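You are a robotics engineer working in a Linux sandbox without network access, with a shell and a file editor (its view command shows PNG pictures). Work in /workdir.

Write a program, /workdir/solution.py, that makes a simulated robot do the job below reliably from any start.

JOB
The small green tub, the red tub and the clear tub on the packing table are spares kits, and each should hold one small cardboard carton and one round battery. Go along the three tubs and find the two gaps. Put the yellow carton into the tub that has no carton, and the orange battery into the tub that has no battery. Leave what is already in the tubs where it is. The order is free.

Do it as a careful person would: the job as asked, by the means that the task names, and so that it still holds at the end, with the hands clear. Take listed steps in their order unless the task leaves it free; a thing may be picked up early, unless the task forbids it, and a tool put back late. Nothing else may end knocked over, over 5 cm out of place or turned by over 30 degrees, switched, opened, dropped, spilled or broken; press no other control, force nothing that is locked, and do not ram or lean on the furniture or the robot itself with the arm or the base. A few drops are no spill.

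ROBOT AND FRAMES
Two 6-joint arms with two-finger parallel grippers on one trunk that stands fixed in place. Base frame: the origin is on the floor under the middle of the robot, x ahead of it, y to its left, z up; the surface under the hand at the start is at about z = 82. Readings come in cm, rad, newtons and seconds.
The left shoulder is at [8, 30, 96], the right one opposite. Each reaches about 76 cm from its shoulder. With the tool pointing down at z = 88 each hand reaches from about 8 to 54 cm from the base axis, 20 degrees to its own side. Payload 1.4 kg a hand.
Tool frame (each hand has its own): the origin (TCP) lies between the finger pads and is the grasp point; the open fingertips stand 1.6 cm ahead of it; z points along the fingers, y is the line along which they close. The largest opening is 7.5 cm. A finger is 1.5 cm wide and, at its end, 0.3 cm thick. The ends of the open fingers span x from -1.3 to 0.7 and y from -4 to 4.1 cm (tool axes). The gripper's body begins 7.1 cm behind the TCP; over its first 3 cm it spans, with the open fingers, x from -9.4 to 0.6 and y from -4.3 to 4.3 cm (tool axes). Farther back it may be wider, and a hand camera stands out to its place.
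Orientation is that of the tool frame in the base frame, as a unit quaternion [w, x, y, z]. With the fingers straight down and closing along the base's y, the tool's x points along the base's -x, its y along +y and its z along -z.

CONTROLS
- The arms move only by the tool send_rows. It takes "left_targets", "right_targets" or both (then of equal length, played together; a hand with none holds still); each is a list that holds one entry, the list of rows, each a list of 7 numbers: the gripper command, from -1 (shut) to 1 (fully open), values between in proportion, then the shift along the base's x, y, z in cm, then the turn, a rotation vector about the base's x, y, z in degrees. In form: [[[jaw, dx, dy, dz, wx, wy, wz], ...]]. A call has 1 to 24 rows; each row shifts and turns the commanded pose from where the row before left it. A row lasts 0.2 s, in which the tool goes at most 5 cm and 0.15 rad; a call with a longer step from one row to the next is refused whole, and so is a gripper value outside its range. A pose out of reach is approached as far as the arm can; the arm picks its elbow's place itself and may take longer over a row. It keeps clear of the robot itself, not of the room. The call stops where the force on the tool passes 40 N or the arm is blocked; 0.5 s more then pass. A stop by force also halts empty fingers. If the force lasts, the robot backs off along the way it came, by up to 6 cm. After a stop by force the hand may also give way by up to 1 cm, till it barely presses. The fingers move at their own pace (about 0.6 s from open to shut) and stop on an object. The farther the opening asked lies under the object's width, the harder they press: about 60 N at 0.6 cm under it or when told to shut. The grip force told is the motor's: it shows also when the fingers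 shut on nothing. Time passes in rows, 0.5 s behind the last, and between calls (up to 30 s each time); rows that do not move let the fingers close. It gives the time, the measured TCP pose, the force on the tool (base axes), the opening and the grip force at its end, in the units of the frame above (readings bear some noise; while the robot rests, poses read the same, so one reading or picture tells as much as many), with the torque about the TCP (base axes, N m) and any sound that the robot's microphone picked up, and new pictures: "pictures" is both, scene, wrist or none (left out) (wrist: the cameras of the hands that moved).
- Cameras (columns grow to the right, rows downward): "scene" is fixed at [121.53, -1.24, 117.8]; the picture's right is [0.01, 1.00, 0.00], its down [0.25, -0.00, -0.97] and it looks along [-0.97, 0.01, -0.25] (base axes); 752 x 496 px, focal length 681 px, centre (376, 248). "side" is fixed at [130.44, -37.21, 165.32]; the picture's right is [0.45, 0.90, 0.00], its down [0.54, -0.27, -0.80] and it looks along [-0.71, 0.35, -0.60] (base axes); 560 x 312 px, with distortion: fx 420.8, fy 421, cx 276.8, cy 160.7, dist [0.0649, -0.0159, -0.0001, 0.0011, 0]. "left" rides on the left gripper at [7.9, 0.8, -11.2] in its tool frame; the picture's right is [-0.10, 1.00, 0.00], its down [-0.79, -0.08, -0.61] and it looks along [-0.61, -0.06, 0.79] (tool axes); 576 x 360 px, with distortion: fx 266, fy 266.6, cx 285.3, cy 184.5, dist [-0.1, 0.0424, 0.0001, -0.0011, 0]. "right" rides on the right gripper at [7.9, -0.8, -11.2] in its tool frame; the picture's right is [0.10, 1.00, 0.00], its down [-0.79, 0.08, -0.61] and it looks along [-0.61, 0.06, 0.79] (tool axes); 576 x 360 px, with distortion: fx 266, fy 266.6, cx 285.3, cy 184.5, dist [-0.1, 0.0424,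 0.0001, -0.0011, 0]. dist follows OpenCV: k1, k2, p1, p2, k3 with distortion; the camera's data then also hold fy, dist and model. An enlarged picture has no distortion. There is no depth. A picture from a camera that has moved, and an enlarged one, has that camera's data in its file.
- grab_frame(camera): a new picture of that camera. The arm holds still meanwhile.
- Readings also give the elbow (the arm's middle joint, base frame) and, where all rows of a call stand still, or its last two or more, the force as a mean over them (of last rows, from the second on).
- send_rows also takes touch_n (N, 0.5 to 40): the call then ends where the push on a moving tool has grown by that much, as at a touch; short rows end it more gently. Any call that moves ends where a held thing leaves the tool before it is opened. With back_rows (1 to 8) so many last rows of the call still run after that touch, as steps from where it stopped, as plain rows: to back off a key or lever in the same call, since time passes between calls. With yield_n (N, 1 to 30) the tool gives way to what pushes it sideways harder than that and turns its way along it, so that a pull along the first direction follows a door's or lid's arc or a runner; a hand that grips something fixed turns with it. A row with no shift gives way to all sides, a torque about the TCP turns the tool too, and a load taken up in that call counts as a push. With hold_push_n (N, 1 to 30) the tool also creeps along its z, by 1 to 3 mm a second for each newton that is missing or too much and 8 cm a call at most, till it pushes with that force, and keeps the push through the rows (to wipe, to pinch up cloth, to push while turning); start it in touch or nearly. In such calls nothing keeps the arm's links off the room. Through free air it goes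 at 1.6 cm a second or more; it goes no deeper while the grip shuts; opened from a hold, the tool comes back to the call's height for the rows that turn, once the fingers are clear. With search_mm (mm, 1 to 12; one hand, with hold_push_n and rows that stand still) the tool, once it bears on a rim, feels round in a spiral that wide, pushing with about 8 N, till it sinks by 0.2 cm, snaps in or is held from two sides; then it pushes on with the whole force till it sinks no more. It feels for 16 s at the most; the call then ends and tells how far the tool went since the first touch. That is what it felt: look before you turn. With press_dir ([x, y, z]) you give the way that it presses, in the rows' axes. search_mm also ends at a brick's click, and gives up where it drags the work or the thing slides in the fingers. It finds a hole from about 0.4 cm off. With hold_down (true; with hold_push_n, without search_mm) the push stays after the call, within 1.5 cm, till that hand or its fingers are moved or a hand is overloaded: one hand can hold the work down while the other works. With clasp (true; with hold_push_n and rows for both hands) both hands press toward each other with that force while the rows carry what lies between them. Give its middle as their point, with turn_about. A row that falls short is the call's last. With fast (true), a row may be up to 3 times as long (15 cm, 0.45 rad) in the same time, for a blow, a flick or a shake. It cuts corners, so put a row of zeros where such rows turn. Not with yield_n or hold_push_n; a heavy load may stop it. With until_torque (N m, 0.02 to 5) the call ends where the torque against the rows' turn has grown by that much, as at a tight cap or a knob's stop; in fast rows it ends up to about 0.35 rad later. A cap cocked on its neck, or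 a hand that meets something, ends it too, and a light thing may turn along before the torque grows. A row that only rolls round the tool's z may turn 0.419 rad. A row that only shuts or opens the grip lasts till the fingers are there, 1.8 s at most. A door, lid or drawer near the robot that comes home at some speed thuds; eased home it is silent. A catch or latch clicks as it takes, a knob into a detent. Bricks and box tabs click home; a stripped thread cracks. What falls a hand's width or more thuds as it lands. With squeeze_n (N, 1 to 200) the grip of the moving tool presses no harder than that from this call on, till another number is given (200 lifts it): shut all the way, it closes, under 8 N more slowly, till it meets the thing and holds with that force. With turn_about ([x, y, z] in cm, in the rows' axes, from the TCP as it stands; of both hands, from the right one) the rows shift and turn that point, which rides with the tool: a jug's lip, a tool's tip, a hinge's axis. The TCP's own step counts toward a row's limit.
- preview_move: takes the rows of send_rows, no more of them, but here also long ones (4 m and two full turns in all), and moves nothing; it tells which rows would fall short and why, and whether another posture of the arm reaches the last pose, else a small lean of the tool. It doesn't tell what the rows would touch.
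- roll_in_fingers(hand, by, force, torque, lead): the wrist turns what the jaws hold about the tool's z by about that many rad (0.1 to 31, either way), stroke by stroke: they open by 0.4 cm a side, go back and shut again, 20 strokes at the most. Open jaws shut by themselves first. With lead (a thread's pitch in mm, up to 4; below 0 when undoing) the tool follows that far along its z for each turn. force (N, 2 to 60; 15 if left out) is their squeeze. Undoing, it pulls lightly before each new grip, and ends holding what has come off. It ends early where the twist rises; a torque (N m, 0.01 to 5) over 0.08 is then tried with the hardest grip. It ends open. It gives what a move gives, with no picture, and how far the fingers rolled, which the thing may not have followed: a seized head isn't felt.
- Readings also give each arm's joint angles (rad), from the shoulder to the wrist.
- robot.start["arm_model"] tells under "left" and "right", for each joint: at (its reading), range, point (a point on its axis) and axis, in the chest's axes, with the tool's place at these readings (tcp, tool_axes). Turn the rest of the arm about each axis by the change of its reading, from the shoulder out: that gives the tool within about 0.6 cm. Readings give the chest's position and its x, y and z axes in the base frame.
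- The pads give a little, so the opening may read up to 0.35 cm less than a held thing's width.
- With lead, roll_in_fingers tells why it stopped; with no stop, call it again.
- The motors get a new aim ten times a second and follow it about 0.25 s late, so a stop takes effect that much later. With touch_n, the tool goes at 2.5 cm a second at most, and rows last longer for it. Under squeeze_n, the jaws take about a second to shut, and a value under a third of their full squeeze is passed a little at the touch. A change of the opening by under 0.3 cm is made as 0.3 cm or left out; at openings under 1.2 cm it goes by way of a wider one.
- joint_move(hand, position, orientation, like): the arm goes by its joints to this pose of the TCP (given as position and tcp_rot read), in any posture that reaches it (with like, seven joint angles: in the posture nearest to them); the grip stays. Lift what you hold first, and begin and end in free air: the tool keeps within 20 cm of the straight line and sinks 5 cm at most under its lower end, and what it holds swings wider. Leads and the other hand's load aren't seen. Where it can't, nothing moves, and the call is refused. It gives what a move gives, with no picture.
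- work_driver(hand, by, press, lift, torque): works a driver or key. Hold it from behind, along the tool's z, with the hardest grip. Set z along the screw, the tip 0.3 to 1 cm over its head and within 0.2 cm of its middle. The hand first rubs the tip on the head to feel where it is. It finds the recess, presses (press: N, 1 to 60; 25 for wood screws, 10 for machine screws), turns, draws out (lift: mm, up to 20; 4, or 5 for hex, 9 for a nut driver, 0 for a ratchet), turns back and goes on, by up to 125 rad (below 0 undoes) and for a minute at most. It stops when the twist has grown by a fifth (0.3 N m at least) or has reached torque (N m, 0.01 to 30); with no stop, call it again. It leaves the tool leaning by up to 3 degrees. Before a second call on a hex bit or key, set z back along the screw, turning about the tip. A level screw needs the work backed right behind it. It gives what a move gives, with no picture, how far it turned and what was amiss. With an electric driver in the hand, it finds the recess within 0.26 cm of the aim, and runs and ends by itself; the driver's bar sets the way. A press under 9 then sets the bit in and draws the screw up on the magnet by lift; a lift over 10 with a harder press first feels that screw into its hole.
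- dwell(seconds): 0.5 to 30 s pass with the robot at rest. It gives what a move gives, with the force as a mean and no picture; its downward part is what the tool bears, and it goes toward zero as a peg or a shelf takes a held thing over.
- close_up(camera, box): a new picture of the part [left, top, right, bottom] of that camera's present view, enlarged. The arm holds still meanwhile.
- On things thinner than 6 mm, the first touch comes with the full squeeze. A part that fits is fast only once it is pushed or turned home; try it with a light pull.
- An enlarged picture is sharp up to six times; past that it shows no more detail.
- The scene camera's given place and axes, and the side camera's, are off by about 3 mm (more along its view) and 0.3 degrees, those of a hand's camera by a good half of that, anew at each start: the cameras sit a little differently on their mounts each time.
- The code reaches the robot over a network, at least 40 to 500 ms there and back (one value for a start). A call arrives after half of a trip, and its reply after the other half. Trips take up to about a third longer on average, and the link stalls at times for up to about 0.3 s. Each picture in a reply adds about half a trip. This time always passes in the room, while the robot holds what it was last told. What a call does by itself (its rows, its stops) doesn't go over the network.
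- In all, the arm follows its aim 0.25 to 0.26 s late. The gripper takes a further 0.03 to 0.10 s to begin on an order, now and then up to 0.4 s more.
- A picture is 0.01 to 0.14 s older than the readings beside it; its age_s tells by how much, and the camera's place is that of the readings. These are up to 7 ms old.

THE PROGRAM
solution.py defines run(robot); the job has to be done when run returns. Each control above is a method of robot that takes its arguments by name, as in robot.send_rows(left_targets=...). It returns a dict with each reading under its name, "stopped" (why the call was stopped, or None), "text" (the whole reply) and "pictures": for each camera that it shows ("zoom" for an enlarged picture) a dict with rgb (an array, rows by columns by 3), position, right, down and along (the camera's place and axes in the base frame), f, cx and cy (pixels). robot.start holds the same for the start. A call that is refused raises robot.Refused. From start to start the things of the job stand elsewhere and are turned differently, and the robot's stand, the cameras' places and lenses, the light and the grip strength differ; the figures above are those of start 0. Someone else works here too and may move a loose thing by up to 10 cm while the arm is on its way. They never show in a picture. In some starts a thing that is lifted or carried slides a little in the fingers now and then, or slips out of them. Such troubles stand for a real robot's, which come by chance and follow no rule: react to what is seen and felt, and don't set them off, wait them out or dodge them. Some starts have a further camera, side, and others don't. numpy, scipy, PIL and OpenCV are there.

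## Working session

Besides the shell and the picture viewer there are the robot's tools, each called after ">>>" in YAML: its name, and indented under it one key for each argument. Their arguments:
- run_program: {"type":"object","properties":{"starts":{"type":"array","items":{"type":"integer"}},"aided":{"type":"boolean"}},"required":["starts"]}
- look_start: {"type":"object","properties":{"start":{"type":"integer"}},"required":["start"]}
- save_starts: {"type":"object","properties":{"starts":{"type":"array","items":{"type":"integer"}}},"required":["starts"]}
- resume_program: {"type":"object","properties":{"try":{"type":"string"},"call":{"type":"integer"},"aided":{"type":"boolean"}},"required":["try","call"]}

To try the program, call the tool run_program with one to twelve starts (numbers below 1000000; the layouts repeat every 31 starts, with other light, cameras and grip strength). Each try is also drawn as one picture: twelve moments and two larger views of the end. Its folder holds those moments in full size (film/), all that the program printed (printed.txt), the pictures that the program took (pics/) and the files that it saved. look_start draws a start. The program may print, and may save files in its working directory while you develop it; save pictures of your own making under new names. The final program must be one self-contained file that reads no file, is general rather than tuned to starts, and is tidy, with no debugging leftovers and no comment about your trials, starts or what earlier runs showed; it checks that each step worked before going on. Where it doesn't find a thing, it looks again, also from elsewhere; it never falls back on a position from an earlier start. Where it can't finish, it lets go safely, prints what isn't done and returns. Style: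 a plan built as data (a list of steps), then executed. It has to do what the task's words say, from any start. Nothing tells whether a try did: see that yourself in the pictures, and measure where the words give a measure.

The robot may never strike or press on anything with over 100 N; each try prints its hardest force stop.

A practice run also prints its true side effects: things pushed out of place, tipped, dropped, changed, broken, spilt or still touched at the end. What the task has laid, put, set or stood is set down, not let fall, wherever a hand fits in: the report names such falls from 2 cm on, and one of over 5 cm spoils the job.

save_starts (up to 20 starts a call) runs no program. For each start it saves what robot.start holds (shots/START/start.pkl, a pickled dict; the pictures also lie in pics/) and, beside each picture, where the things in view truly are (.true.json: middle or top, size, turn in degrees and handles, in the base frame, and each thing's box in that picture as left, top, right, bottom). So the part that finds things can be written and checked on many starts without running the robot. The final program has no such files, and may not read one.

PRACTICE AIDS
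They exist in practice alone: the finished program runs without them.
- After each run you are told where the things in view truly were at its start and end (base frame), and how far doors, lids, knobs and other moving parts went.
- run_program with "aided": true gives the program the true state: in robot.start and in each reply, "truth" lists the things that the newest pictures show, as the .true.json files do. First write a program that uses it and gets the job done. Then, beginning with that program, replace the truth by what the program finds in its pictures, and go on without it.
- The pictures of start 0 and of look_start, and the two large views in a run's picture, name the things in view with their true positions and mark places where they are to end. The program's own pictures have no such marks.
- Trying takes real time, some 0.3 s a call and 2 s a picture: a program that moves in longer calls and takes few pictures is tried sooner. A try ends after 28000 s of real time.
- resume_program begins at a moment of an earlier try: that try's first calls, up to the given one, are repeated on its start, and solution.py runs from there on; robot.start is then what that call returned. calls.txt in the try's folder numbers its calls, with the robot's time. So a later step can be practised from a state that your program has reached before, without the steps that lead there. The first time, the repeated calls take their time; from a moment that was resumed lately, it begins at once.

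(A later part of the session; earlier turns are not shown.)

```bash
cd /workdir; ls; wc -l src/*; cat src/p5_job.py
```

```text
__pycache__
aided.py
build.sh
camerr.py
core.py
crops.py
cstat.py
dev.py
devlib.py
ends.py
g.py
lag.py
lay.py
m2.py
mont.py
pics
runs
shots
show2.py
showlog.py
solution.py
src
src_bak1
start0
summ.py
t1.py
t10.py
t11.py
t12.py
t13.py
t2.py
t3.py
t4.py
t4_old.py
t5.py
t6.py
t7.py
t8.py
t9.py
tp2.py
tplan.py
v
vlib.py
  256 src/p1_geom.py
  158 src/p2_plan.py
  118 src/p3a_view.py
  197 src/p3b_find.py
  202 src/p3c_scene.py
  123 src/p4_arm.py
  270 src/p5_job.py
 1324 total
# ---------------------------------------------------------------- the job

SURVEY = ((56, 16), (56, -6), (48, 6), (62, 26), (64, 4), (46, 28), (46, -18), (36, 12), (36, -10), (52, 40), (60, -24))
ROLLS = (1.6, -1.6, 0.0)
ATTEMPTS = 8
AWKWARD = 45.0


class Job:
    """The steps of the job; each raises Trouble where it cannot be done."""

    def __init__(self, robot):
        self.robot = robot
        self.arms = [Arm(robot, side) for side in ("left", "right")]
        self.scene = Scene(self.arms)
        self.gaps, self.last_place, self.inspected = {}, {}, {}
        self.source, self.stalls = None, 0

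    def besides(self, item):
        return [thing for thing in self.scene.things if thing is not item]

    def tub(self, name):
        return self.scene.find(name) or self.locate(name)

    def park(self, arm):
        place = shift(30, 36 * np.sign(arm.root[1]), 96)
        if norm(place[:3, 3] - arm.tool[:3, 3]) > 4:
            arm.travel(place @ DOWN, self.scene.things)

    def make_way(self, arm):
        self.park(next(other for other in self.arms if other is not arm))

    def look(self, arm, in_hand=False):
        """Take a picture with that hand's camera; returns it and the things seen in it."""
        view = View(self.robot.grab_frame(camera=arm.side)["pictures"][arm.side], arm)
        if arm.item:
            if not arm.grips(arm.item):
                raise Trouble(f"the {arm.item.name} is no longer in the fingers")
            if in_hand:
                arm.held = find_in_hand(view)
            view.open *= 1 - view.stencil(carry(arm.tool @ arm.held, arm.item.skin()), 8)
        seen = self.scene.absorb(view)
        self.last_place.update({thing.name: thing.place.copy() for thing in seen})
        return view, seen

    def look_at(self, spot, roll, far_arm=False):
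        """Look down on a spot of the table with the arm that is nearer to it, or with the other one."""
        target = np.r_[spot[:2], TABLE]
        arm = sorted(self.arms, key=lambda arm: norm(target - arm.root))[far_arm]
        self.make_way(arm)
        arm.jaw = 0.0
        arm.travel(arm.viewpoint(target, roll * np.sign(arm.root[1])), self.scene.things)
        return self.look(arm)

    def locate(self, name):
        """See the thing afresh: where it last was, else in the tubs, else anywhere on the table."""
        last = [(self.last_place[name], roll) for roll in ROLLS] if name in self.last_place else []
        tubs = [(thing.place, ROLLS[0]) for thing in self.scene.things if thing.is_tub and last]
        for spot, roll in last + tubs + [(spot, roll) for roll in ROLLS[::-2] for spot in SURVEY]:
            view, seen = self.look_at(spot, roll)
            if name == "clear tub":
                self.scene.seek_clear_tub(view)
                seen = self.scene.absorb(view)
            if self.scene.find(name) in seen:
                return self.scene.find(name)
        raise Trouble(f"the {name} shows in no picture")

    # ------------------------------------------------------------ finding the gaps

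    def find_tubs(self):
        for name in ("red tub", "green tub", "clear tub"):
            self.tub(name)

    def has(self, name, kind):
        """How clearly that tub showed a thing of this kind in it; 0 if it did not."""
        stock = [thing for thing in self.scene.contents(self.tub(name)) if thing.colour != ITEMS[thing.kind]]
        return max((self.scene.scores[thing] for thing in stock if thing.kind == kind), default=0.0)

    def inspect(self, name, views=((ROLLS[0], False), (ROLLS[1], False))):
        """Look into a tub, from a second side too unless the first shows a full kit."""
        for roll, far_arm in views:
            view, _ = self.look_at(self.tub(name).place, roll, far_arm)
            if name == "clear tub":
                self.scene.seek_clear_tub(view)
                self.scene.absorb(view)
            self.scene.take_stock(view, self.tub(name))
            self.scene.absorb(view)
            self.inspected[name] = self.tub(name).pose
            if min(self.has(name, kind) for kind in ITEMS) > 0.6:
                break

    def find_gap(self, kind):
        for views in ([(ROLLS[2], False)], [(roll, True) for roll in ROLLS[:2]], None):
            (gap, least), (other, next_least), _ = sorted(((name, self.has(name, kind)) for name in TUBS),
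                                                          key=lambda tub: tub[1])
            if next_least > least + 0.3:
                self.gaps[kind] = gap
                print(f"The {gap} has no {kind}.")
                return
            for name in (gap, other) if views else ():
                self.inspect(name, views)
        raise Trouble(f"the pictures do not tell whether the {gap} or the {other} lacks a {kind}")

    # ------------------------------------------------------------ filling a gap

    def hover(self, arm, goal, things):
        """Bring the hand over the goal, clear of all things; returns its height over the goal."""
        heights = np.arange(HOVER, HOVER + 5, 0.5)
        room = clearance(carry(shift(0, 0, heights) @ goal, arm.shape()), things, slim=False)
        height = heights[np.argmax(np.minimum(room, 1.5))]
        self.make_way(arm)
        arm.travel(shift(0, 0, height + 1) @ goal, self.scene.things)
        arm.settle(shift(0, 0, height) @ goal, 0.5)
        return height

    def descend(self, arm, aim, height):
        """Lower the hand onto aim() in steps, correcting it from a picture at each; returns how far off it ends."""
        first = aim()
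        for level in np.linspace(height, 0, int(height / 1.6) + 2)[1:]:
            drift = difference(aim(), first)
            if norm(drift[:3]) > 2.5 or norm(drift[3:]) > 0.3:
                raise Trouble("what the hand was going for has moved")
            arm.settle(shift(0, 0, height) @ aim(), 0.15)
            miss, height = arm.settle(shift(0, 0, level) @ aim(), 0.2 if level else 0.15), level
            if miss > 0.9:
                break
            if level:
                self.look(arm)
        return miss + height

    def pick(self, item, tub):
        _, arm, grasp, values = plan_transfer(self.arms, item, tub, self.besides(item))
        arm.jaw, planned = values[3], item.pose
        height = self.hover(arm, grasp.poses(values)[0], self.besides(item))
        if item not in self.look(arm)[1]:
            raise Trouble(f"the {item.name} is not where it was")
        moved = difference(item.pose, planned)
        if norm(moved[:3]) > 2.0 or norm(moved[3:]) > 0.25:
            raise Trouble(f"the {item.name} has moved")
        if self.descend(arm, lambda: grasp.poses(values)[0], height) > 0.7:
            raise Trouble(f"the fingers are held up above the {item.name}")
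        if item.kind == "battery":
            arm.touch_down(1.2)
            arm.set_jaw(item.size[1] + 0.5)
            arm.touch_down(0.5)
        arm.set_jaw(0, 6)
        if not arm.grips(item):
            opening = arm.opening
            arm.set_jaw(values[3])
            raise Trouble(f"the fingers shut to {opening:.1f} cm, which is not the width of the {item.name}")
        if item in self.scene.things:
            self.scene.drop(item)
        arm.item, arm.held = item, grasp.poses(values)[1]
        self.source, self.stalls = item.place.copy(), 0
        arm.rise([shift(0, 0, height) @ arm.tool], 1.5)
        self.look(arm, in_hand=True)

    def set_down(self, arm, tub, limit=AWKWARD):
        item, berth = arm.item, Berth(arm.item, tub)

        def cost(values):
            return berth.cost(values, arm.held, arm, self.scene.things)

        def aim():
            return berth.poses(values)[0] @ np.linalg.inv(arm.held)

        planned, values, _ = best_of([(cost, part, None) for part in sectors(berth.bounds, 2)])
        if planned > limit:
            self.put_back(arm)
            raise Trouble(f"the {item.name} was held in a way that does not fit into the {tub.name}")
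        height, first = self.hover(arm, aim(), self.scene.things), aim()
        self.look(arm, in_hand=True)
        values, adjusted = minimise(cost, *berth.bounds, values)
        change = difference(aim(), first)
        gone = tub.colour and tub not in self.scene.things
        if gone or adjusted > planned + 3 or norm(change[:3]) > 3.0 or norm(change[3:]) > 0.35:
            raise Trouble(f"the {item.name} or the {tub.name} has shifted")
        short = self.descend(arm, aim, height)
        if short > (1.9 if self.stalls else 1.0):
            self.stalls += 1
            raise Trouble(f"the {item.name} is held up {short:.1f} cm before its place")
        room = clearance(carry(arm.tool, hand_points(item.size[1] + RELEASE_GAP)), self.scene.things)
        arm.touch_down(min(values[5] + 1.2, room + 0.3))
        arm.set_jaw(item.size[1] + RELEASE_GAP, 4)
        arm.item, item.pose = None, berth.poses(values)[1]
        self.scene.add(item, LANDING_DOUBT)
        self.last_place[item.name] = item.place.copy()
        arm.rise(plan_withdrawal(arm.tool, arm.jaw, self.scene.things), 0.8)

    def put_back(self, arm):
        """Set the held item down on the table where it was taken from."""
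        spot = Thing("red tub", "", lying("red tub", *self.source[:2], 0, TABLE - TUB_FLOOR))
        self.set_down(arm, spot, np.inf)

    def back_off(self):
        """After trouble: note what has been lost from the fingers, and lift the hands out of everything."""
        for arm in self.arms:
            arm.note(self.robot.dwell(seconds=0.5))
            if arm.item and not arm.grips(arm.item):
                self.last_place[arm.item.name], arm.item = arm.tool[:3, 3], None
            rise = CLUTTER + 0.5 - carry(arm.tool, arm.shape())[:, 2].min()
            if rise > 0.5:
                arm.rise([shift(0, 0, rise) @ arm.tool], 1.2)

    @property
    def carrier(self):
        return next((arm for arm in self.arms if arm.item), None)

    def receiver(self, kind):
        """The tub that lacks this kind; if it has been moved, it is looked into anew with empty hands."""
        if kind not in self.gaps:
            raise Trouble(f"it is not known which tub lacks a {kind}")
        name = self.gaps[kind]
        tub, was = self.scene.find(name), Thing(name, "", self.inspected[name])
        if not tub or was.outside(carry(tub.pose, tub.skin())).max() > 2.5:
            self.let_go()
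            for thing in self.scene.contents(was):
                self.scene.drop(thing)
            self.inspect(name)
        return self.tub(name)

    def fill_gap(self, kind):
        """Carry the item to its tub until a new picture shows it lying there."""
        for attempt in range(ATTEMPTS + 1):
            tub = self.receiver(kind)
            item = self.carrier.item if self.carrier else self.locate(f"{ITEMS[kind]} {kind}")
            if not self.carrier and tub.holds(item):
                return
            try:
                if attempt < ATTEMPTS:
                    if not self.carrier:
                        self.pick(item, tub)
                    self.set_down(self.carrier, tub)
            except Trouble as trouble:
                print(f"Going again: {trouble}.")
                self.back_off()
        raise Trouble(f"the {item.name} is not in the {tub.name} after {ATTEMPTS} attempts")

    def let_go(self):
        """Leave nothing in the hands."""
        self.back_off()
        if self.carrier:
            self.put_back(self.carrier)

    def clear_hands(self):
        self.let_go()
        for arm in self.arms:
            self.park(arm)


PLAN = [
    ("find the three tubs", Job.find_tubs),
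    *[(f"look into the {name}", Job.inspect, name) for name in TUBS],
    *[(f"find the tub that has no {kind}", Job.find_gap, kind) for kind in ITEMS],
    *[(f"put the {colour} {kind} into its tub", Job.fill_gap, kind) for kind, colour in ITEMS.items()],
    ("move the hands clear", Job.clear_hands),
]


def run(robot):
    job = Job(robot)
    for title, step, *arguments in PLAN:
        try:
            step(job, *arguments)
        except Trouble as trouble:
            print(f"NOT DONE: {title}: {trouble}.")
            with contextlib.suppress(Trouble):
                job.let_go()
        else:
            print(f"Done: {title}.")
```

```bash
cd /workdir; cat src/p4_arm.py; cat dev.py
```

```text
# ---------------------------------------------------------------- moving an arm

SQUEEZE = 20
PRESS = 1.3
SAG = 1.1
# How far the command may lead the reading in free air, for the joints' friction and softness.
LEADS = np.array([(-0.6, -0.6, -1.1, -0.04, -0.04, -0.04), (0.6, 0.6, 1.8, 0.04, 0.04, 0.04)])


class Arm(Chain):
    """One arm. Goals are true poses; `state` is how the true tool lies off its reading, as last seen."""

    def __init__(self, robot, side):
        super().__init__(robot.start["arm_model"][side], np.array(robot.start["chest position"]))
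        self.robot, self.side = robot, side
        self.state = np.zeros(6)
        self.note(robot.start)
        self.command, self.jaw = self.reading, FULL_OPENING
        self.item, self.held = None, None

    def note(self, reply):
        w, x, y, z = reply[f"{self.side}_tcp_rot"]
        self.reading = shift(*reply[f"{self.side}_position"])
        self.reading[:3, :3] = Rotation.from_quat([x, y, z, w]).as_matrix()
        self.opening = reply[f"{self.side}_opening"]

    @property
    def tool(self):
        return nudge(self.reading, self.state)

    def grips(self, item):
        return -0.45 < self.opening - item.size[1] < 0.3

    def shape(self):
        """Points on the hand and on what it holds, in the tool frame."""
        if self.item:
            return np.r_[hand_points(self.item.size[1]), carry(self.held, self.item.skin(6))]
        return hand_points(self.jaw)

    def slack(self, pose):
        return super().slack(nudge(pose, -self.state))

    def within_reach(self, pose):
        """The pose in motor terms, drawn toward the shoulder as far as it has to be."""
        inward = (self.root - pose[:3, 3])[:2] / norm((self.root - pose[:3, 3])[:2])
        drawn = shift(*np.outer(inward, np.arange(0, 12, 0.1)), 0) @ pose
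        slack = super().slack(drawn)
        return drawn[np.argmax(slack >= min(0.25, slack.max()))]

    def viewpoint(self, target, roll, distance=18.0):
        """A tool pose from which the hand's camera sees the target ahead of the fingertips, as steeply as can be."""
        azimuth = np.arctan2(*(target - self.root)[1::-1])
        tilt = np.radians(np.arange(0, 50, 2.0))
        poses = shift(*target) @ turn(2, azimuth) @ turn(1, -tilt) @ DOWN @ turn(2, roll) @ shift(1.0, 0, -distance)
        return poses[np.argmax(np.minimum(self.slack(poses), 1.5))]

    def send(self, poses, pace, **options):
        """Command the poses in turn, in rows of at most `pace` cm."""
        rows = []
        for pose in poses:
            change = difference(pose, self.command)
            count = int(max(norm(change[:3]) / pace, norm(change[3:]) / 0.12)) + 1
            rows += [[2 * self.jaw / FULL_OPENING - 1, *change[:3] / count, *np.degrees(change[3:]) / count]] * count
            self.command = pose
        for first in range(0, len(rows), 24):
            try:
                reply = self.robot.send_rows(**{f"{self.side}_targets": [rows[first:first + 24]]}, **options)
            except self.robot.Refused as refusal:
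                reply = {"stopped": f"refused: {refusal}"}
            else:
                self.note(reply)
            if reply["stopped"]:
                self.command = self.reading
                raise Trouble(reply["stopped"])

    def rise(self, goals, pace):
        """Take up the joints' sag, then go straight from goal to goal."""
        poses = [self.reading] + [nudge(goal, -self.state) for goal in goals]
        self.send([self.within_reach(shift(0, 0, SAG) @ pose) for pose in poses], pace)

    def settle(self, goal, tolerance):
        """Go straight to the goal, adding the lead that the soft joints need; returns how far off it ends."""
        for _ in range(5):
            miss, before = difference(goal, self.tool), self.reading
            if norm(miss[:3] * (1, 1, 0.6)) < tolerance and norm(miss[3:]) < 0.02:
                break
            lead = difference(self.command, before)
            self.send([self.within_reach(nudge(before, np.clip(lead, *LEADS) + miss))], 0.8)
            if norm((lead - np.clip(lead, *LEADS))[:3]) > 0.2 and norm(difference(self.reading, before)[:3]) < 0.15:
                break
        return norm(difference(goal, self.tool)[:3])

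    def touch_down(self, depth):
        """Sink by at most the depth, until the tool rests lightly on something."""
        bottom = self.reading[2, 3] - depth
        for _ in range(4):
            before = self.reading[2, 3]
            if before < bottom + 0.15:
                break
            height = max(before - PRESS, bottom - 0.4)
            self.send([shift(0, 0, height - self.command[2, 3]) @ self.command], 0.5)
            if before - self.reading[2, 3] < 0.15:
                break

    def travel(self, goal, things):
        """Go to the goal by the joints, as low as the things and the unknown clutter allow."""
        goal = self.within_reach(nudge(goal, -self.state))
        ends = self.posture(np.array([self.command, goal]))[0]
        count = int(max(norm(difference(goal, self.command)[:3]) / 2.5, np.abs(ends[1] - ends[0]).max() / 0.12)) + 2
        level = self.pose(np.linspace(*ends, count))
        level[:, 2, 3] = np.linspace(self.command[2, 3], goal[2, 3], count)
        for height in np.arange(CLUTTER - 1, CLUTTER + 14):
            path = shift(0, 0, beyond(height - level[:, 2, 3])) @ level
            points = carry(nudge(path, self.state), self.shape())
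            if points[..., 2].min() > CLUTTER + 0.5 and clearance(points, things, slim=False).min() > 3.0:
                break
        self.send([self.within_reach(pose) for pose in path] + [goal], 3.0)

    def set_jaw(self, opening, rows=3):
        self.jaw = float(np.clip(opening, 0, FULL_OPENING))
        self.send([self.command] * rows, 1.0, squeeze_n=SQUEEZE)


import sys; sys.path.insert(0,'/workdir')
import numpy as np, pickle, time, traceback, inspect, builtins, cv2
import core as C
np.set_printoptions(precision=2,suppress=True,linewidth=200)
def run(robot):
    log=[]; ev=[]; last={}
    class P:
        Refused=robot.Refused; start=robot.start
        def __getattr__(s,n):
            def f(**k):
                r=getattr(robot,n)(**k); last['r']=r; last['clock']=r.get('clock',last.get('clock',0)); return r
            return f
    def where(): return '>'.join(f.function for f in inspect.stack()[2:][::-1] if f.filename.endswith('core.py') and f.function not in('run','look_at'))
    def say(*a): ev.append('%6.1f '%last.get('clock',0)+' '.join(map(str,a)))
    look=C.Job.look
    def snap(j): return [(t.kind,t.colour,t.pose.copy(),j.scene.scores.get(t,0)) for t in j.scene.things]
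    def mylook(j,arm,in_hand=False):
        e=dict(tag=where(),side=arm.side,state0=arm.state.copy(),held0=arm.held,item=arm.item and arm.item.kind,before=snap(j),in_hand=in_hand)
        log.append(e)
        try: v,seen=look(j,arm,in_hand); e['seen']=[t.name for t in seen]
        finally:
            r=last['r']; e.update(pic=r['pictures'][arm.side],reading=arm.reading,opening=arm.opening,truth=r.get('truth'),state=arm.state.copy(),held=arm.held,things=snap(j),clock=last['clock'])
            say('LOOK',len(log)-1,arm.side[0],e['tag'],'tool',arm.tool[:3,3],'err',arm.state[:3],np.degrees(arm.state[3:]).round(1),e.get('seen'))
            if in_hand: d=C.difference(arm.held,e['held0']); say('   held change',d[:3],np.degrees(d[3:]).round(0),'opening',arm.opening)
        return v,seen
    C.Job.look=mylook
    def trace(o,n,fmt):
        f=getattr(o,n)
        def g(*a,**k):
            r=f(*a,**k); say('  ',n,fmt(a,r)); return r
        setattr(o,n,g)
    trace(C.Arm,'settle',lambda a,r:'z%.1f miss %s lead %s'%(a[1][2,3],C.difference(a[1],a[0].tool)[:3],(a[0].command-a[0].reading)[:3,3]))
    trace(C.Arm,'touch_down',lambda a,r:'depth %.2f z%.2f lead %s'%(a[1],a[0].tool[2,3],(a[0].command-a[0].reading)[:3,3]))
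    trace(C.Arm,'set_jaw',lambda a,r:'%.2f -> %.2f'%(a[1],a[0].opening))
    trace(C,'best_of',lambda a,r:'cost %.1f %s'%r[:2])
    trace(C.Job,'inspect',lambda a,r:a[1]+' '+str({k:round(a[0].has(a[1],k),2) for k in C.ITEMS}))
    def pr(*a):
        say('PRINT',*a)
        if not a[0].startswith(('Done','The')): builtins.print('%.0fs'%last.get('clock',0),*a)
    C.print=pr
    t=time.time()
    try: C.run(P())
    except Exception: builtins.print(traceback.format_exc()[-900:])
    builtins.print('looks',len(log),'real %.0f'%(time.time()-t))
    pickle.dump(log,open('log2.pkl','wb')); open('events.txt','w').write('\n'.join(ev)+'\n')
```

```bash
cd /workdir; cat src/p1_geom.py src/p2_plan.py
```

```text
"""Complete three spares kits: the yellow carton and the orange battery each go into the tub that lacks one.

All lengths are in cm, angles in rad, poses are 4 x 4 matrices in the base frame.
"""
import contextlib
import functools
import itertools
from dataclasses import dataclass, field

import cv2
import numpy as np
from scipy.linalg import block_diag
from scipy.optimize import least_squares
from scipy.spatial import ConvexHull
from scipy.spatial.transform import Rotation

TABLE = 82.0
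TUB_FLOOR = 0.4
TUB_WALL = 0.35
FULL_OPENING = 7.5
SIZES = {
    "carton": (7.5, 2.8, 2.8),
    "battery": (5.0, 1.4, 1.4),
    "green tub": (13.0, 10.0, 3.5),
    "red tub": (14.0, 11.0, 4.0),
    "clear tub": (16.2, 9.0, 6.1),
}
DOWN = np.diag([-1.0, 1.0, -1.0, 1.0])


class Trouble(Exception):
    """A step did not work; the message says what was seen or felt."""


# ---------------------------------------------------------------- poses

def turn(axis, angle):
    """Rotation(s) about axis 0, 1 or 2."""
    angle = np.asarray(angle, float)
    pose = np.broadcast_to(np.eye(4), angle.shape + (4, 4)).copy()
    i, j = (axis + 1) % 3, (axis + 2) % 3
    pose[..., i, i] = pose[..., j, j] = np.cos(angle)
    pose[..., j, i], pose[..., i, j] = np.sin(angle), -np.sin(angle)
    return pose


def shift(x, y, z):
    """Translation(s)."""
    offset = np.stack(np.broadcast_arrays(x, y, z), -1)
    pose = np.broadcast_to(np.eye(4), offset.shape[:-1] + (4, 4)).copy()
    pose[..., :3, 3] = offset
    return pose


def carry(pose, points):
    """Points given in the frame of the pose(s), seen from outside."""
    return points @ np.swapaxes(pose[..., :3, :3], -1, -2) + pose[..., None, :3, 3]


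def nudge(pose, change):
    """Shift by change[:3] and turn about the pose's own origin by change[3:], both in base axes."""
    change = np.asarray(change, float)
    moved = shift(*np.moveaxis(pose[..., :3, 3] + change[..., :3], -1, 0))
    moved[..., :3, :3] = Rotation.from_rotvec(change[..., 3:]).as_matrix() @ pose[..., :3, :3]
    return moved


def difference(goal, pose):
    """The change that nudges pose to goal."""
    rotation = Rotation.from_matrix(goal[:3, :3] @ pose[:3, :3].T)
    return np.r_[goal[:3, 3] - pose[:3, 3], rotation.as_rotvec()]


def heading(pose):
    return np.arctan2(pose[1, 0], pose[0, 0])


def norm(vectors):
    return np.linalg.norm(vectors, axis=-1)


def dot(a, b):
    return np.sum(a * b, -1)


def beyond(value):
    return np.maximum(value, 0.0)


def grid(*axes):
    return np.array(list(itertools.product(*axes)), float)


# ---------------------------------------------------------------- things and their shapes

@dataclass(eq=False)
class Thing:
    """A carton, battery or tub. Its pose is at its middle, with x along its length."""
    kind: str
    colour: str
    pose: np.ndarray

    @property
    def size(self):
        return np.array(SIZES[self.kind])

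    @property
    def is_tub(self):
        return self.kind.endswith("tub")

    @property
    def place(self):
        return self.pose[:3, 3]

    @property
    def state(self):
        return np.r_[self.place[:2], heading(self.pose)]

    @state.setter
    def state(self, values):
        self.pose = shift(*values[:2], self.place[2]) @ turn(2, values[2])

    @property
    def name(self):
        return self.kind if self.is_tub else f"{self.colour} {self.kind}"

    def skin(self, rings=2):
        """Points on its surface, in its own frame; with two rings, the corners of its convex hull."""
        length, width, height = self.size
        if self.kind == "battery":
            around = np.arange(12) * np.pi / 6
            section = np.c_[np.cos(around), np.sin(around)] * width / 2
        else:
            section = grid(np.linspace(-width / 2, width / 2, max(2, rings // 2)), [-height / 2, height / 2])
        return np.array([(x, *yz) for x in np.linspace(-length / 2, length / 2, rings) for yz in section])

    def outside(self, points):
        """Signed distance of points from its footprint."""
        flat = points[..., :2] - self.place[:2].astype(points.dtype)
        c, s = float(np.cos(heading(self.pose))), float(np.sin(heading(self.pose)))
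        along = np.abs(flat[..., 0] * c + flat[..., 1] * s) - float(self.size[0]) / 2
        across = np.abs(flat[..., 1] * c - flat[..., 0] * s) - float(self.size[1]) / 2
        return corner_distance(along, across)

    def distance(self, points, slim=True):
        """Signed distance of points from it, taken as solid below its top; slim points may enter a tub."""
        sideways = self.outside(points)
        if self.is_tub:
            sideways = np.where(slim, np.abs(sideways + TUB_WALL / 2) - TUB_WALL / 2, sideways)
        return corner_distance(sideways, points[..., 2] - float(carry(self.pose, self.skin())[:, 2].max()))

    def holds(self, item):
        return self.outside(item.place) < -0.3 and item.place[2] < TABLE + self.size[2] + 1.0


def corner_distance(a, b):
    return np.hypot(beyond(a), beyond(b)) + np.minimum(np.maximum(a, b), 0)


def lying(kind, x, y, yaw, floor=TABLE):
    """Pose of a thing that lies flat."""
    return shift(x, y, floor + SIZES[kind][2] / 2) @ turn(2, yaw)


# A finger is a wedge: at these depths along the tool's z it reaches back to this x and is this thick.
FINGER_Z, FINGER_BACK, FINGER_THICK = np.array([
    (-5.5, -9.4, 2.5), (-4.0, -6.2, 1.8), (-2.5, -4.3, 1.3), (0.0, -2.0, 0.65), (1.6, -0.9, 0.3)]).T
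FINGER_FRONT = 0.45
FINGERTIP = np.array([-0.25, 0.0, 1.6])


def finger_points(opening, depths, across):
    """Points on the edges of both fingers, in the tool frame: one array for each finger."""
    points = []
    for z in depths:
        back, thick = np.interp(z, FINGER_Z, FINGER_BACK), np.interp(z, FINGER_Z, FINGER_THICK)
        points += [(x, opening / 2 + y, z) for x in np.linspace(back, FINGER_FRONT, across) for y in (0, thick)]
    return np.array(points), np.array(points) * (1, -1, 1)


def hand_points(opening):
    """Points on the fingers, the gripper's body and the camera on its stalk, in the tool frame."""
    tips = finger_points(opening, (1.6, 1.0, 0.4, -0.2, -0.9), 2)
    roots = finger_points(opening, (-1.6, -2.4, -3.2, -4.2, -5.4), 3)
    edges = [grid(np.linspace(-9.5, 0.8, 9), (-4.4, 4.4), (-5.7, -8.0)),
             grid((-9.5, 0.8), np.linspace(-3.3, 3.3, 7), (-5.7,))]
    camera = [grid((8.8,), (-1.9, 0, 1.9), (-10.3,)), grid((10.4,), (-1.9, 0, 1.9), (-12.1,)),
              grid((2.5, 5.0, 7.0), (0,), (-11.4,))]
    return np.concatenate([*tips, *roots, *edges, *camera])


def clearance(points, things, margins=0.0, slim=True):
    """For each set of points, its least distance from any of the things, less each point's margin."""
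    points = points.astype(np.float32)
    least = np.full(points.shape[:-2], 5.0)
    low, high = points.reshape(-1, 3).min(0), points.reshape(-1, 3).max(0)
    for thing in things:
        if norm(beyond(np.maximum(low - thing.place, thing.place - high))) < norm(thing.size) / 2 + 4:
            least = np.minimum(least, (thing.distance(points, slim) - np.float32(margins)).min(-1))
    return least


# ---------------------------------------------------------------- arm geometry

class Chain:
    """Closed-form kinematics of one arm.

    A posture is: azimuth, elevations of upper arm, forearm and wrist link, wrist yaw, tool roll.
    """

    def __init__(self, model, chest):
        base, shoulder, _, elbow, wrist, yaw, roll = np.array(model["point"]) + chest
        axes = np.array(model["tool_axes"])
        hub = roll + dot(yaw - roll, axes[2]) * axes[2]
        self.root = np.r_[base[:2], shoulder[2]]
        self.offset = norm(shoulder - self.root)
        self.links = norm(np.array([elbow - shoulder, wrist - elbow, hub - wrist]))
        self.hub = axes @ (hub - model["tcp"] - chest)
        fore, link = np.diff([elbow, wrist, hub], axis=0)
        bend = np.arctan2(fore[2], fore[0]) - np.arctan2(link[2], link[0])
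        self.pitch_range = np.array(model["range"][4]) + bend - model["at"][4]
        self.roll_limit = model["range"][6][1]

    def posture(self, pose):
        """The posture(s) for tool pose(s), and by how many cm the arm falls short of full stretch."""
        upper, fore, link = self.links
        hub = carry(pose, self.hub[None])[..., 0, :] - self.root
        azimuth = np.arctan2(hub[..., 1], hub[..., 0])
        local = (turn(2, -azimuth) @ pose)[..., :3, :3]
        wrist = np.arctan2(local[..., 2, 2], local[..., 0, 2])
        yaw = np.arcsin(np.clip(local[..., 1, 2], -1, 1))
        unrolled = np.stack([np.sin(wrist), 0 * wrist, -np.cos(wrist)], -1)
        roll = np.arctan2(-dot(unrolled, local[..., 1]), dot(unrolled, local[..., 0]))
        out = norm(hub[..., :2]) - self.offset - link * np.cos(wrist)
        up = hub[..., 2] - link * np.sin(wrist)
        span, slope = np.hypot(out, up), np.arctan2(up, out)
        first = np.arccos(np.clip((span ** 2 + upper ** 2 - fore ** 2) / (2 * span * upper), -1, 1))
        second = np.arccos(np.clip((span ** 2 + fore ** 2 - upper ** 2) / (2 * span * fore), -1, 1))
        return np.stack([azimuth, slope + first, slope - second, wrist, yaw, roll], -1), upper + fore - span

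    def pose(self, posture):
        """The tool pose(s) of posture(s)."""
        azimuth, _, _, wrist, yaw, roll = np.moveaxis(posture, -1, 0)
        out, up = np.cos(posture[..., 1:4]) @ self.links, np.sin(posture[..., 1:4]) @ self.links
        return (shift(*self.root) @ turn(2, azimuth) @ shift(self.offset + out, 0, up)
                @ turn(1, -wrist - np.pi / 2) @ DOWN @ turn(0, -yaw) @ turn(2, roll) @ shift(*-self.hub))

    def slack(self, pose):
        """Room left to the nearest joint limit or to full stretch; 1 is a cm of stretch or 0.1 rad."""
        posture, stretch = self.posture(pose)
        pitch = posture[..., 2] - posture[..., 3]
        angles = [pitch - self.pitch_range[0], self.pitch_range[1] - pitch, 1.4 - np.abs(posture[..., 4]),
                  self.roll_limit - np.abs(posture[..., 5])]
        return np.minimum(stretch, 10 * np.min(angles, 0))


# ---------------------------------------------------------------- choosing a grasp and a place to set down

CLUTTER = TABLE + 6.0
HOVER = 4.5
RELEASE_GAP = 0.8
TIP_HEIGHT = {"carton": 0.65, "battery": 0.05}


def minimise(cost, low, high, first=None, count=400, rounds=7):
    """Cross-entropy search within bounds; `first` is a guess to stay near where it is good enough."""
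    random = np.random.default_rng(0)
    low, high = np.array(low, float), np.array(high, float)
    pool = random.uniform(low, high, (4 * count, len(low)))
    if first is not None:
        pool = first + (high - low) * random.normal(0, 0.04, (count, len(low)))
        pool[0] = first
    for _ in range(rounds):
        pool = np.clip(pool, low, high)
        costs = cost(pool)
        elite = pool[np.argsort(costs)[:count // 16]]
        parents, a, b = (elite[random.integers(len(elite), size=count)] for _ in range(3))
        jitter = (high - low) * random.normal(0, 0.01, parents.shape)
        pool = np.r_[elite, parents + random.uniform(0, 0.9, (count, 1)) * (a - b) + jitter]
    return elite[0], float(costs.min())


def headroom(points, things):
    """Height of points over what may stand unseen; between the robot and the tubs the table is open."""
    tubs = np.array([thing.place for thing in things if thing.is_tub])
    bearings, bearing = tubs[:, 1] / tubs[:, 0], points[..., 1] / np.maximum(points[..., 0], 1)
    open_table = (bearing > bearings.min()) & (bearing < bearings.max()) & (points[..., 0] < np.median(tubs[:, 0]))
    return points[..., 2] - CLUTTER + 2.5 * open_table


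def hand_cost(arm, tool, opening, things, wanted):
    """Penalty for tool poses near a joint limit, near the things, or low over ground that is not known."""
    slack = np.minimum(arm.slack(tool), arm.slack(shift(0, 0, HOVER) @ tool) + 0.3)
    cost = 3 * beyond(1.5 - slack) ** 2 + 60 * beyond(0.7 - slack)
    fit = slack > -1.0
    if fit.any():
        shape = hand_points(opening)
        points, slim = carry(tool[fit], shape), norm(shape) < 7.0
        room = clearance(points, things, 0.1 * beyond(norm(shape) - 5), slim)
        above = headroom(points[:, ~slim], things).min(-1)
        cost[fit] += (6 * beyond(wanted - room) ** 2 + 30 * beyond(0.25 - room)
                      + 0.5 * beyond(1.5 - above) ** 2 + 6 * beyond(-above))
    return cost + 100 * ~fit


@dataclass
class Grasp:
    """Ways to pinch an item across its width: offset along it, lean along it, lean across it, opening."""
    item: Thing
    flip: int

    @property
    def bounds(self):
        reach, width = self.item.size[0] / 2 - 1.2, self.item.size[1]
        return [-reach, -0.35, -0.4, width + 1.0], [reach, 0.75, 0.4, width + 2.2]

    def poses(self, values):
        """The tool at the pinch, and the item in the tool frame once the pads have aligned it."""
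        along, lean, side, _ = np.moveaxis(values, -1, 0)
        _, width, height = self.item.size
        corner = 0.7 * np.abs(np.sin(lean)) + (width / 2 + 0.3) * np.abs(np.sin(side))
        rise = (TIP_HEIGHT[self.item.kind] + corner - height / 2) / np.cos(side)
        pinch = shift(along + 0 * rise, 0, rise) @ turn(1, -lean) @ DOWN @ shift(*-FINGERTIP)
        flip = turn(2, np.pi * self.flip)
        return self.item.pose @ flip @ turn(0, side) @ pinch, np.linalg.inv(flip @ pinch)

    def cost(self, values, arm, things):
        along, lean, side, opening = values.T
        tool, _ = self.poses(values)
        wide = opening > np.mean(self.bounds, 0)[3]
        cost = np.zeros(len(values))
        for part, bound in zip((~wide, wide), self.bounds):
            if part.any():
                cost[part] = hand_cost(arm, tool[part], bound[3], things, 0.8)
        side_weight = 25 if self.item.kind == "battery" else 12
        return cost + 0.6 * ~wide + side_weight * side ** 2 + 1.0 * lean ** 2 + 0.35 * along ** 2


@dataclass
class Berth:
    """Ways to let an item go in a tub: x, y and yaw in the tub's frame, pitch, roll, gap to the floor."""
    item: Thing
    tub: Thing

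    @property
    def bounds(self):
        x, y = self.tub.size[:2] / 2 - self.item.size[1] / 2 - TUB_WALL
        roll = 0.8 if self.item.kind == "battery" else 0.55
        return [-x, -y, -4.2, -0.8, -roll, 0.1], [x, y, 4.2, 0.8, roll, 3.0]

    def poses(self, values):
        """The item as it is let go, and as it then comes to lie."""
        x, y, yaw, pitch, roll, gap = np.moveaxis(values, -1, 0)
        length, _, height = self.item.size
        tilt = turn(1, pitch) @ turn(0, roll)
        depth = -carry(tilt, self.item.skin())[..., 2].min(-1)
        frame = self.tub.pose @ shift(x, y, TUB_FLOOR - self.tub.size[2] / 2) @ turn(2, yaw)
        topple = -np.sign(pitch) * length / 2 * (1 - np.cos(pitch)) - height / 2 * np.sin(pitch)
        return frame @ shift(0, 0, depth + gap) @ tilt, frame @ shift(topple, 0, height / 2)

    def cost(self, values, held, arm, things):
        _, _, _, pitch, roll, gap = values.T
        release, rest = self.poses(values)
        skin = self.item.skin(6)
        room = np.minimum(clearance(carry(release, skin), things), clearance(carry(rest, skin), things))
        room = np.minimum(room, -self.tub.outside(carry(rest, skin)).max(-1) - TUB_WALL)
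        fall = release[:, 2, 3] - rest[:, 2, 3]
        tool = release @ np.linalg.inv(held)
        return (hand_cost(arm, tool, self.item.size[1] + RELEASE_GAP, things, 0.9)
                + 5 * beyond(1.2 - room) ** 2 + 30 * beyond(0.3 - room)
                + 0.8 * fall ** 2 + 8 * beyond(fall - 1.4) + 1.0 * gap + 0.5 * (pitch ** 2 + roll ** 2))


def best_of(problems):
    """Search each (cost, bounds, label) briefly, the most promising ones further; returns cost, values, label."""
    results = [(None, None, problem) for problem in problems]
    for keep, rounds in ((6, 6), (3, 12), (1, 20)):
        results = [(*minimise(problem[0], *problem[1], values, rounds=rounds), problem) for values, _, problem in results]
        results = sorted(results, key=lambda result: result[1])[:keep]
    values, cost, problem = results[0]
    return cost, values, problem[2]


def sectors(bounds, column):
    """The bounds, split into four overlapping ranges of the yaw in that column."""
    for yaw in np.pi / 2 * np.arange(-2, 2):
        part = np.array(bounds, float)
        part[:, column] = yaw - 1.0, yaw + 1.0
        yield part


def plan_transfer(arms, item, tub, things):
    """The grasp that leaves the most room both at the item and in the tub: cost, arm, grasp and its values."""
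    berth, problems = Berth(item, tub), []
    for arm, flip in itertools.product(arms, (0, 1)):
        def cost(values, arm=arm, grasp=Grasp(item, flip)):
            held = grasp.poses(values[:, :4])[1]
            return grasp.cost(values[:, :4], arm, things) + berth.cost(values[:, 4:], held, arm, things)

        problems += [(cost, part, (arm, flip)) for part in sectors(np.c_[Grasp(item, flip).bounds, berth.bounds], 6)]
    total, values, (arm, flip) = best_of(problems)
    return total, arm, Grasp(item, flip), values[:4]


def plan_withdrawal(tool, opening, things):
    """Two poses that take the open fingers clear: a little back or up, then straight up."""
    blend = np.linspace(0, 1, 6)[:, None]
    steps = 2.0 * ((1 - blend) * (0, 0, 1) - blend * tool[:3, 2])
    ways = shift(*np.moveaxis(np.linspace(0.3, 1, 4)[:, None, None] * steps, -1, 0)) @ tool
    room = clearance(carry(ways, hand_points(opening)), things)
    first = ways[-1, np.argmax(room.min(0) + room.mean(0))]
    return [first, shift(0, 0, HOVER + 1) @ first]
```

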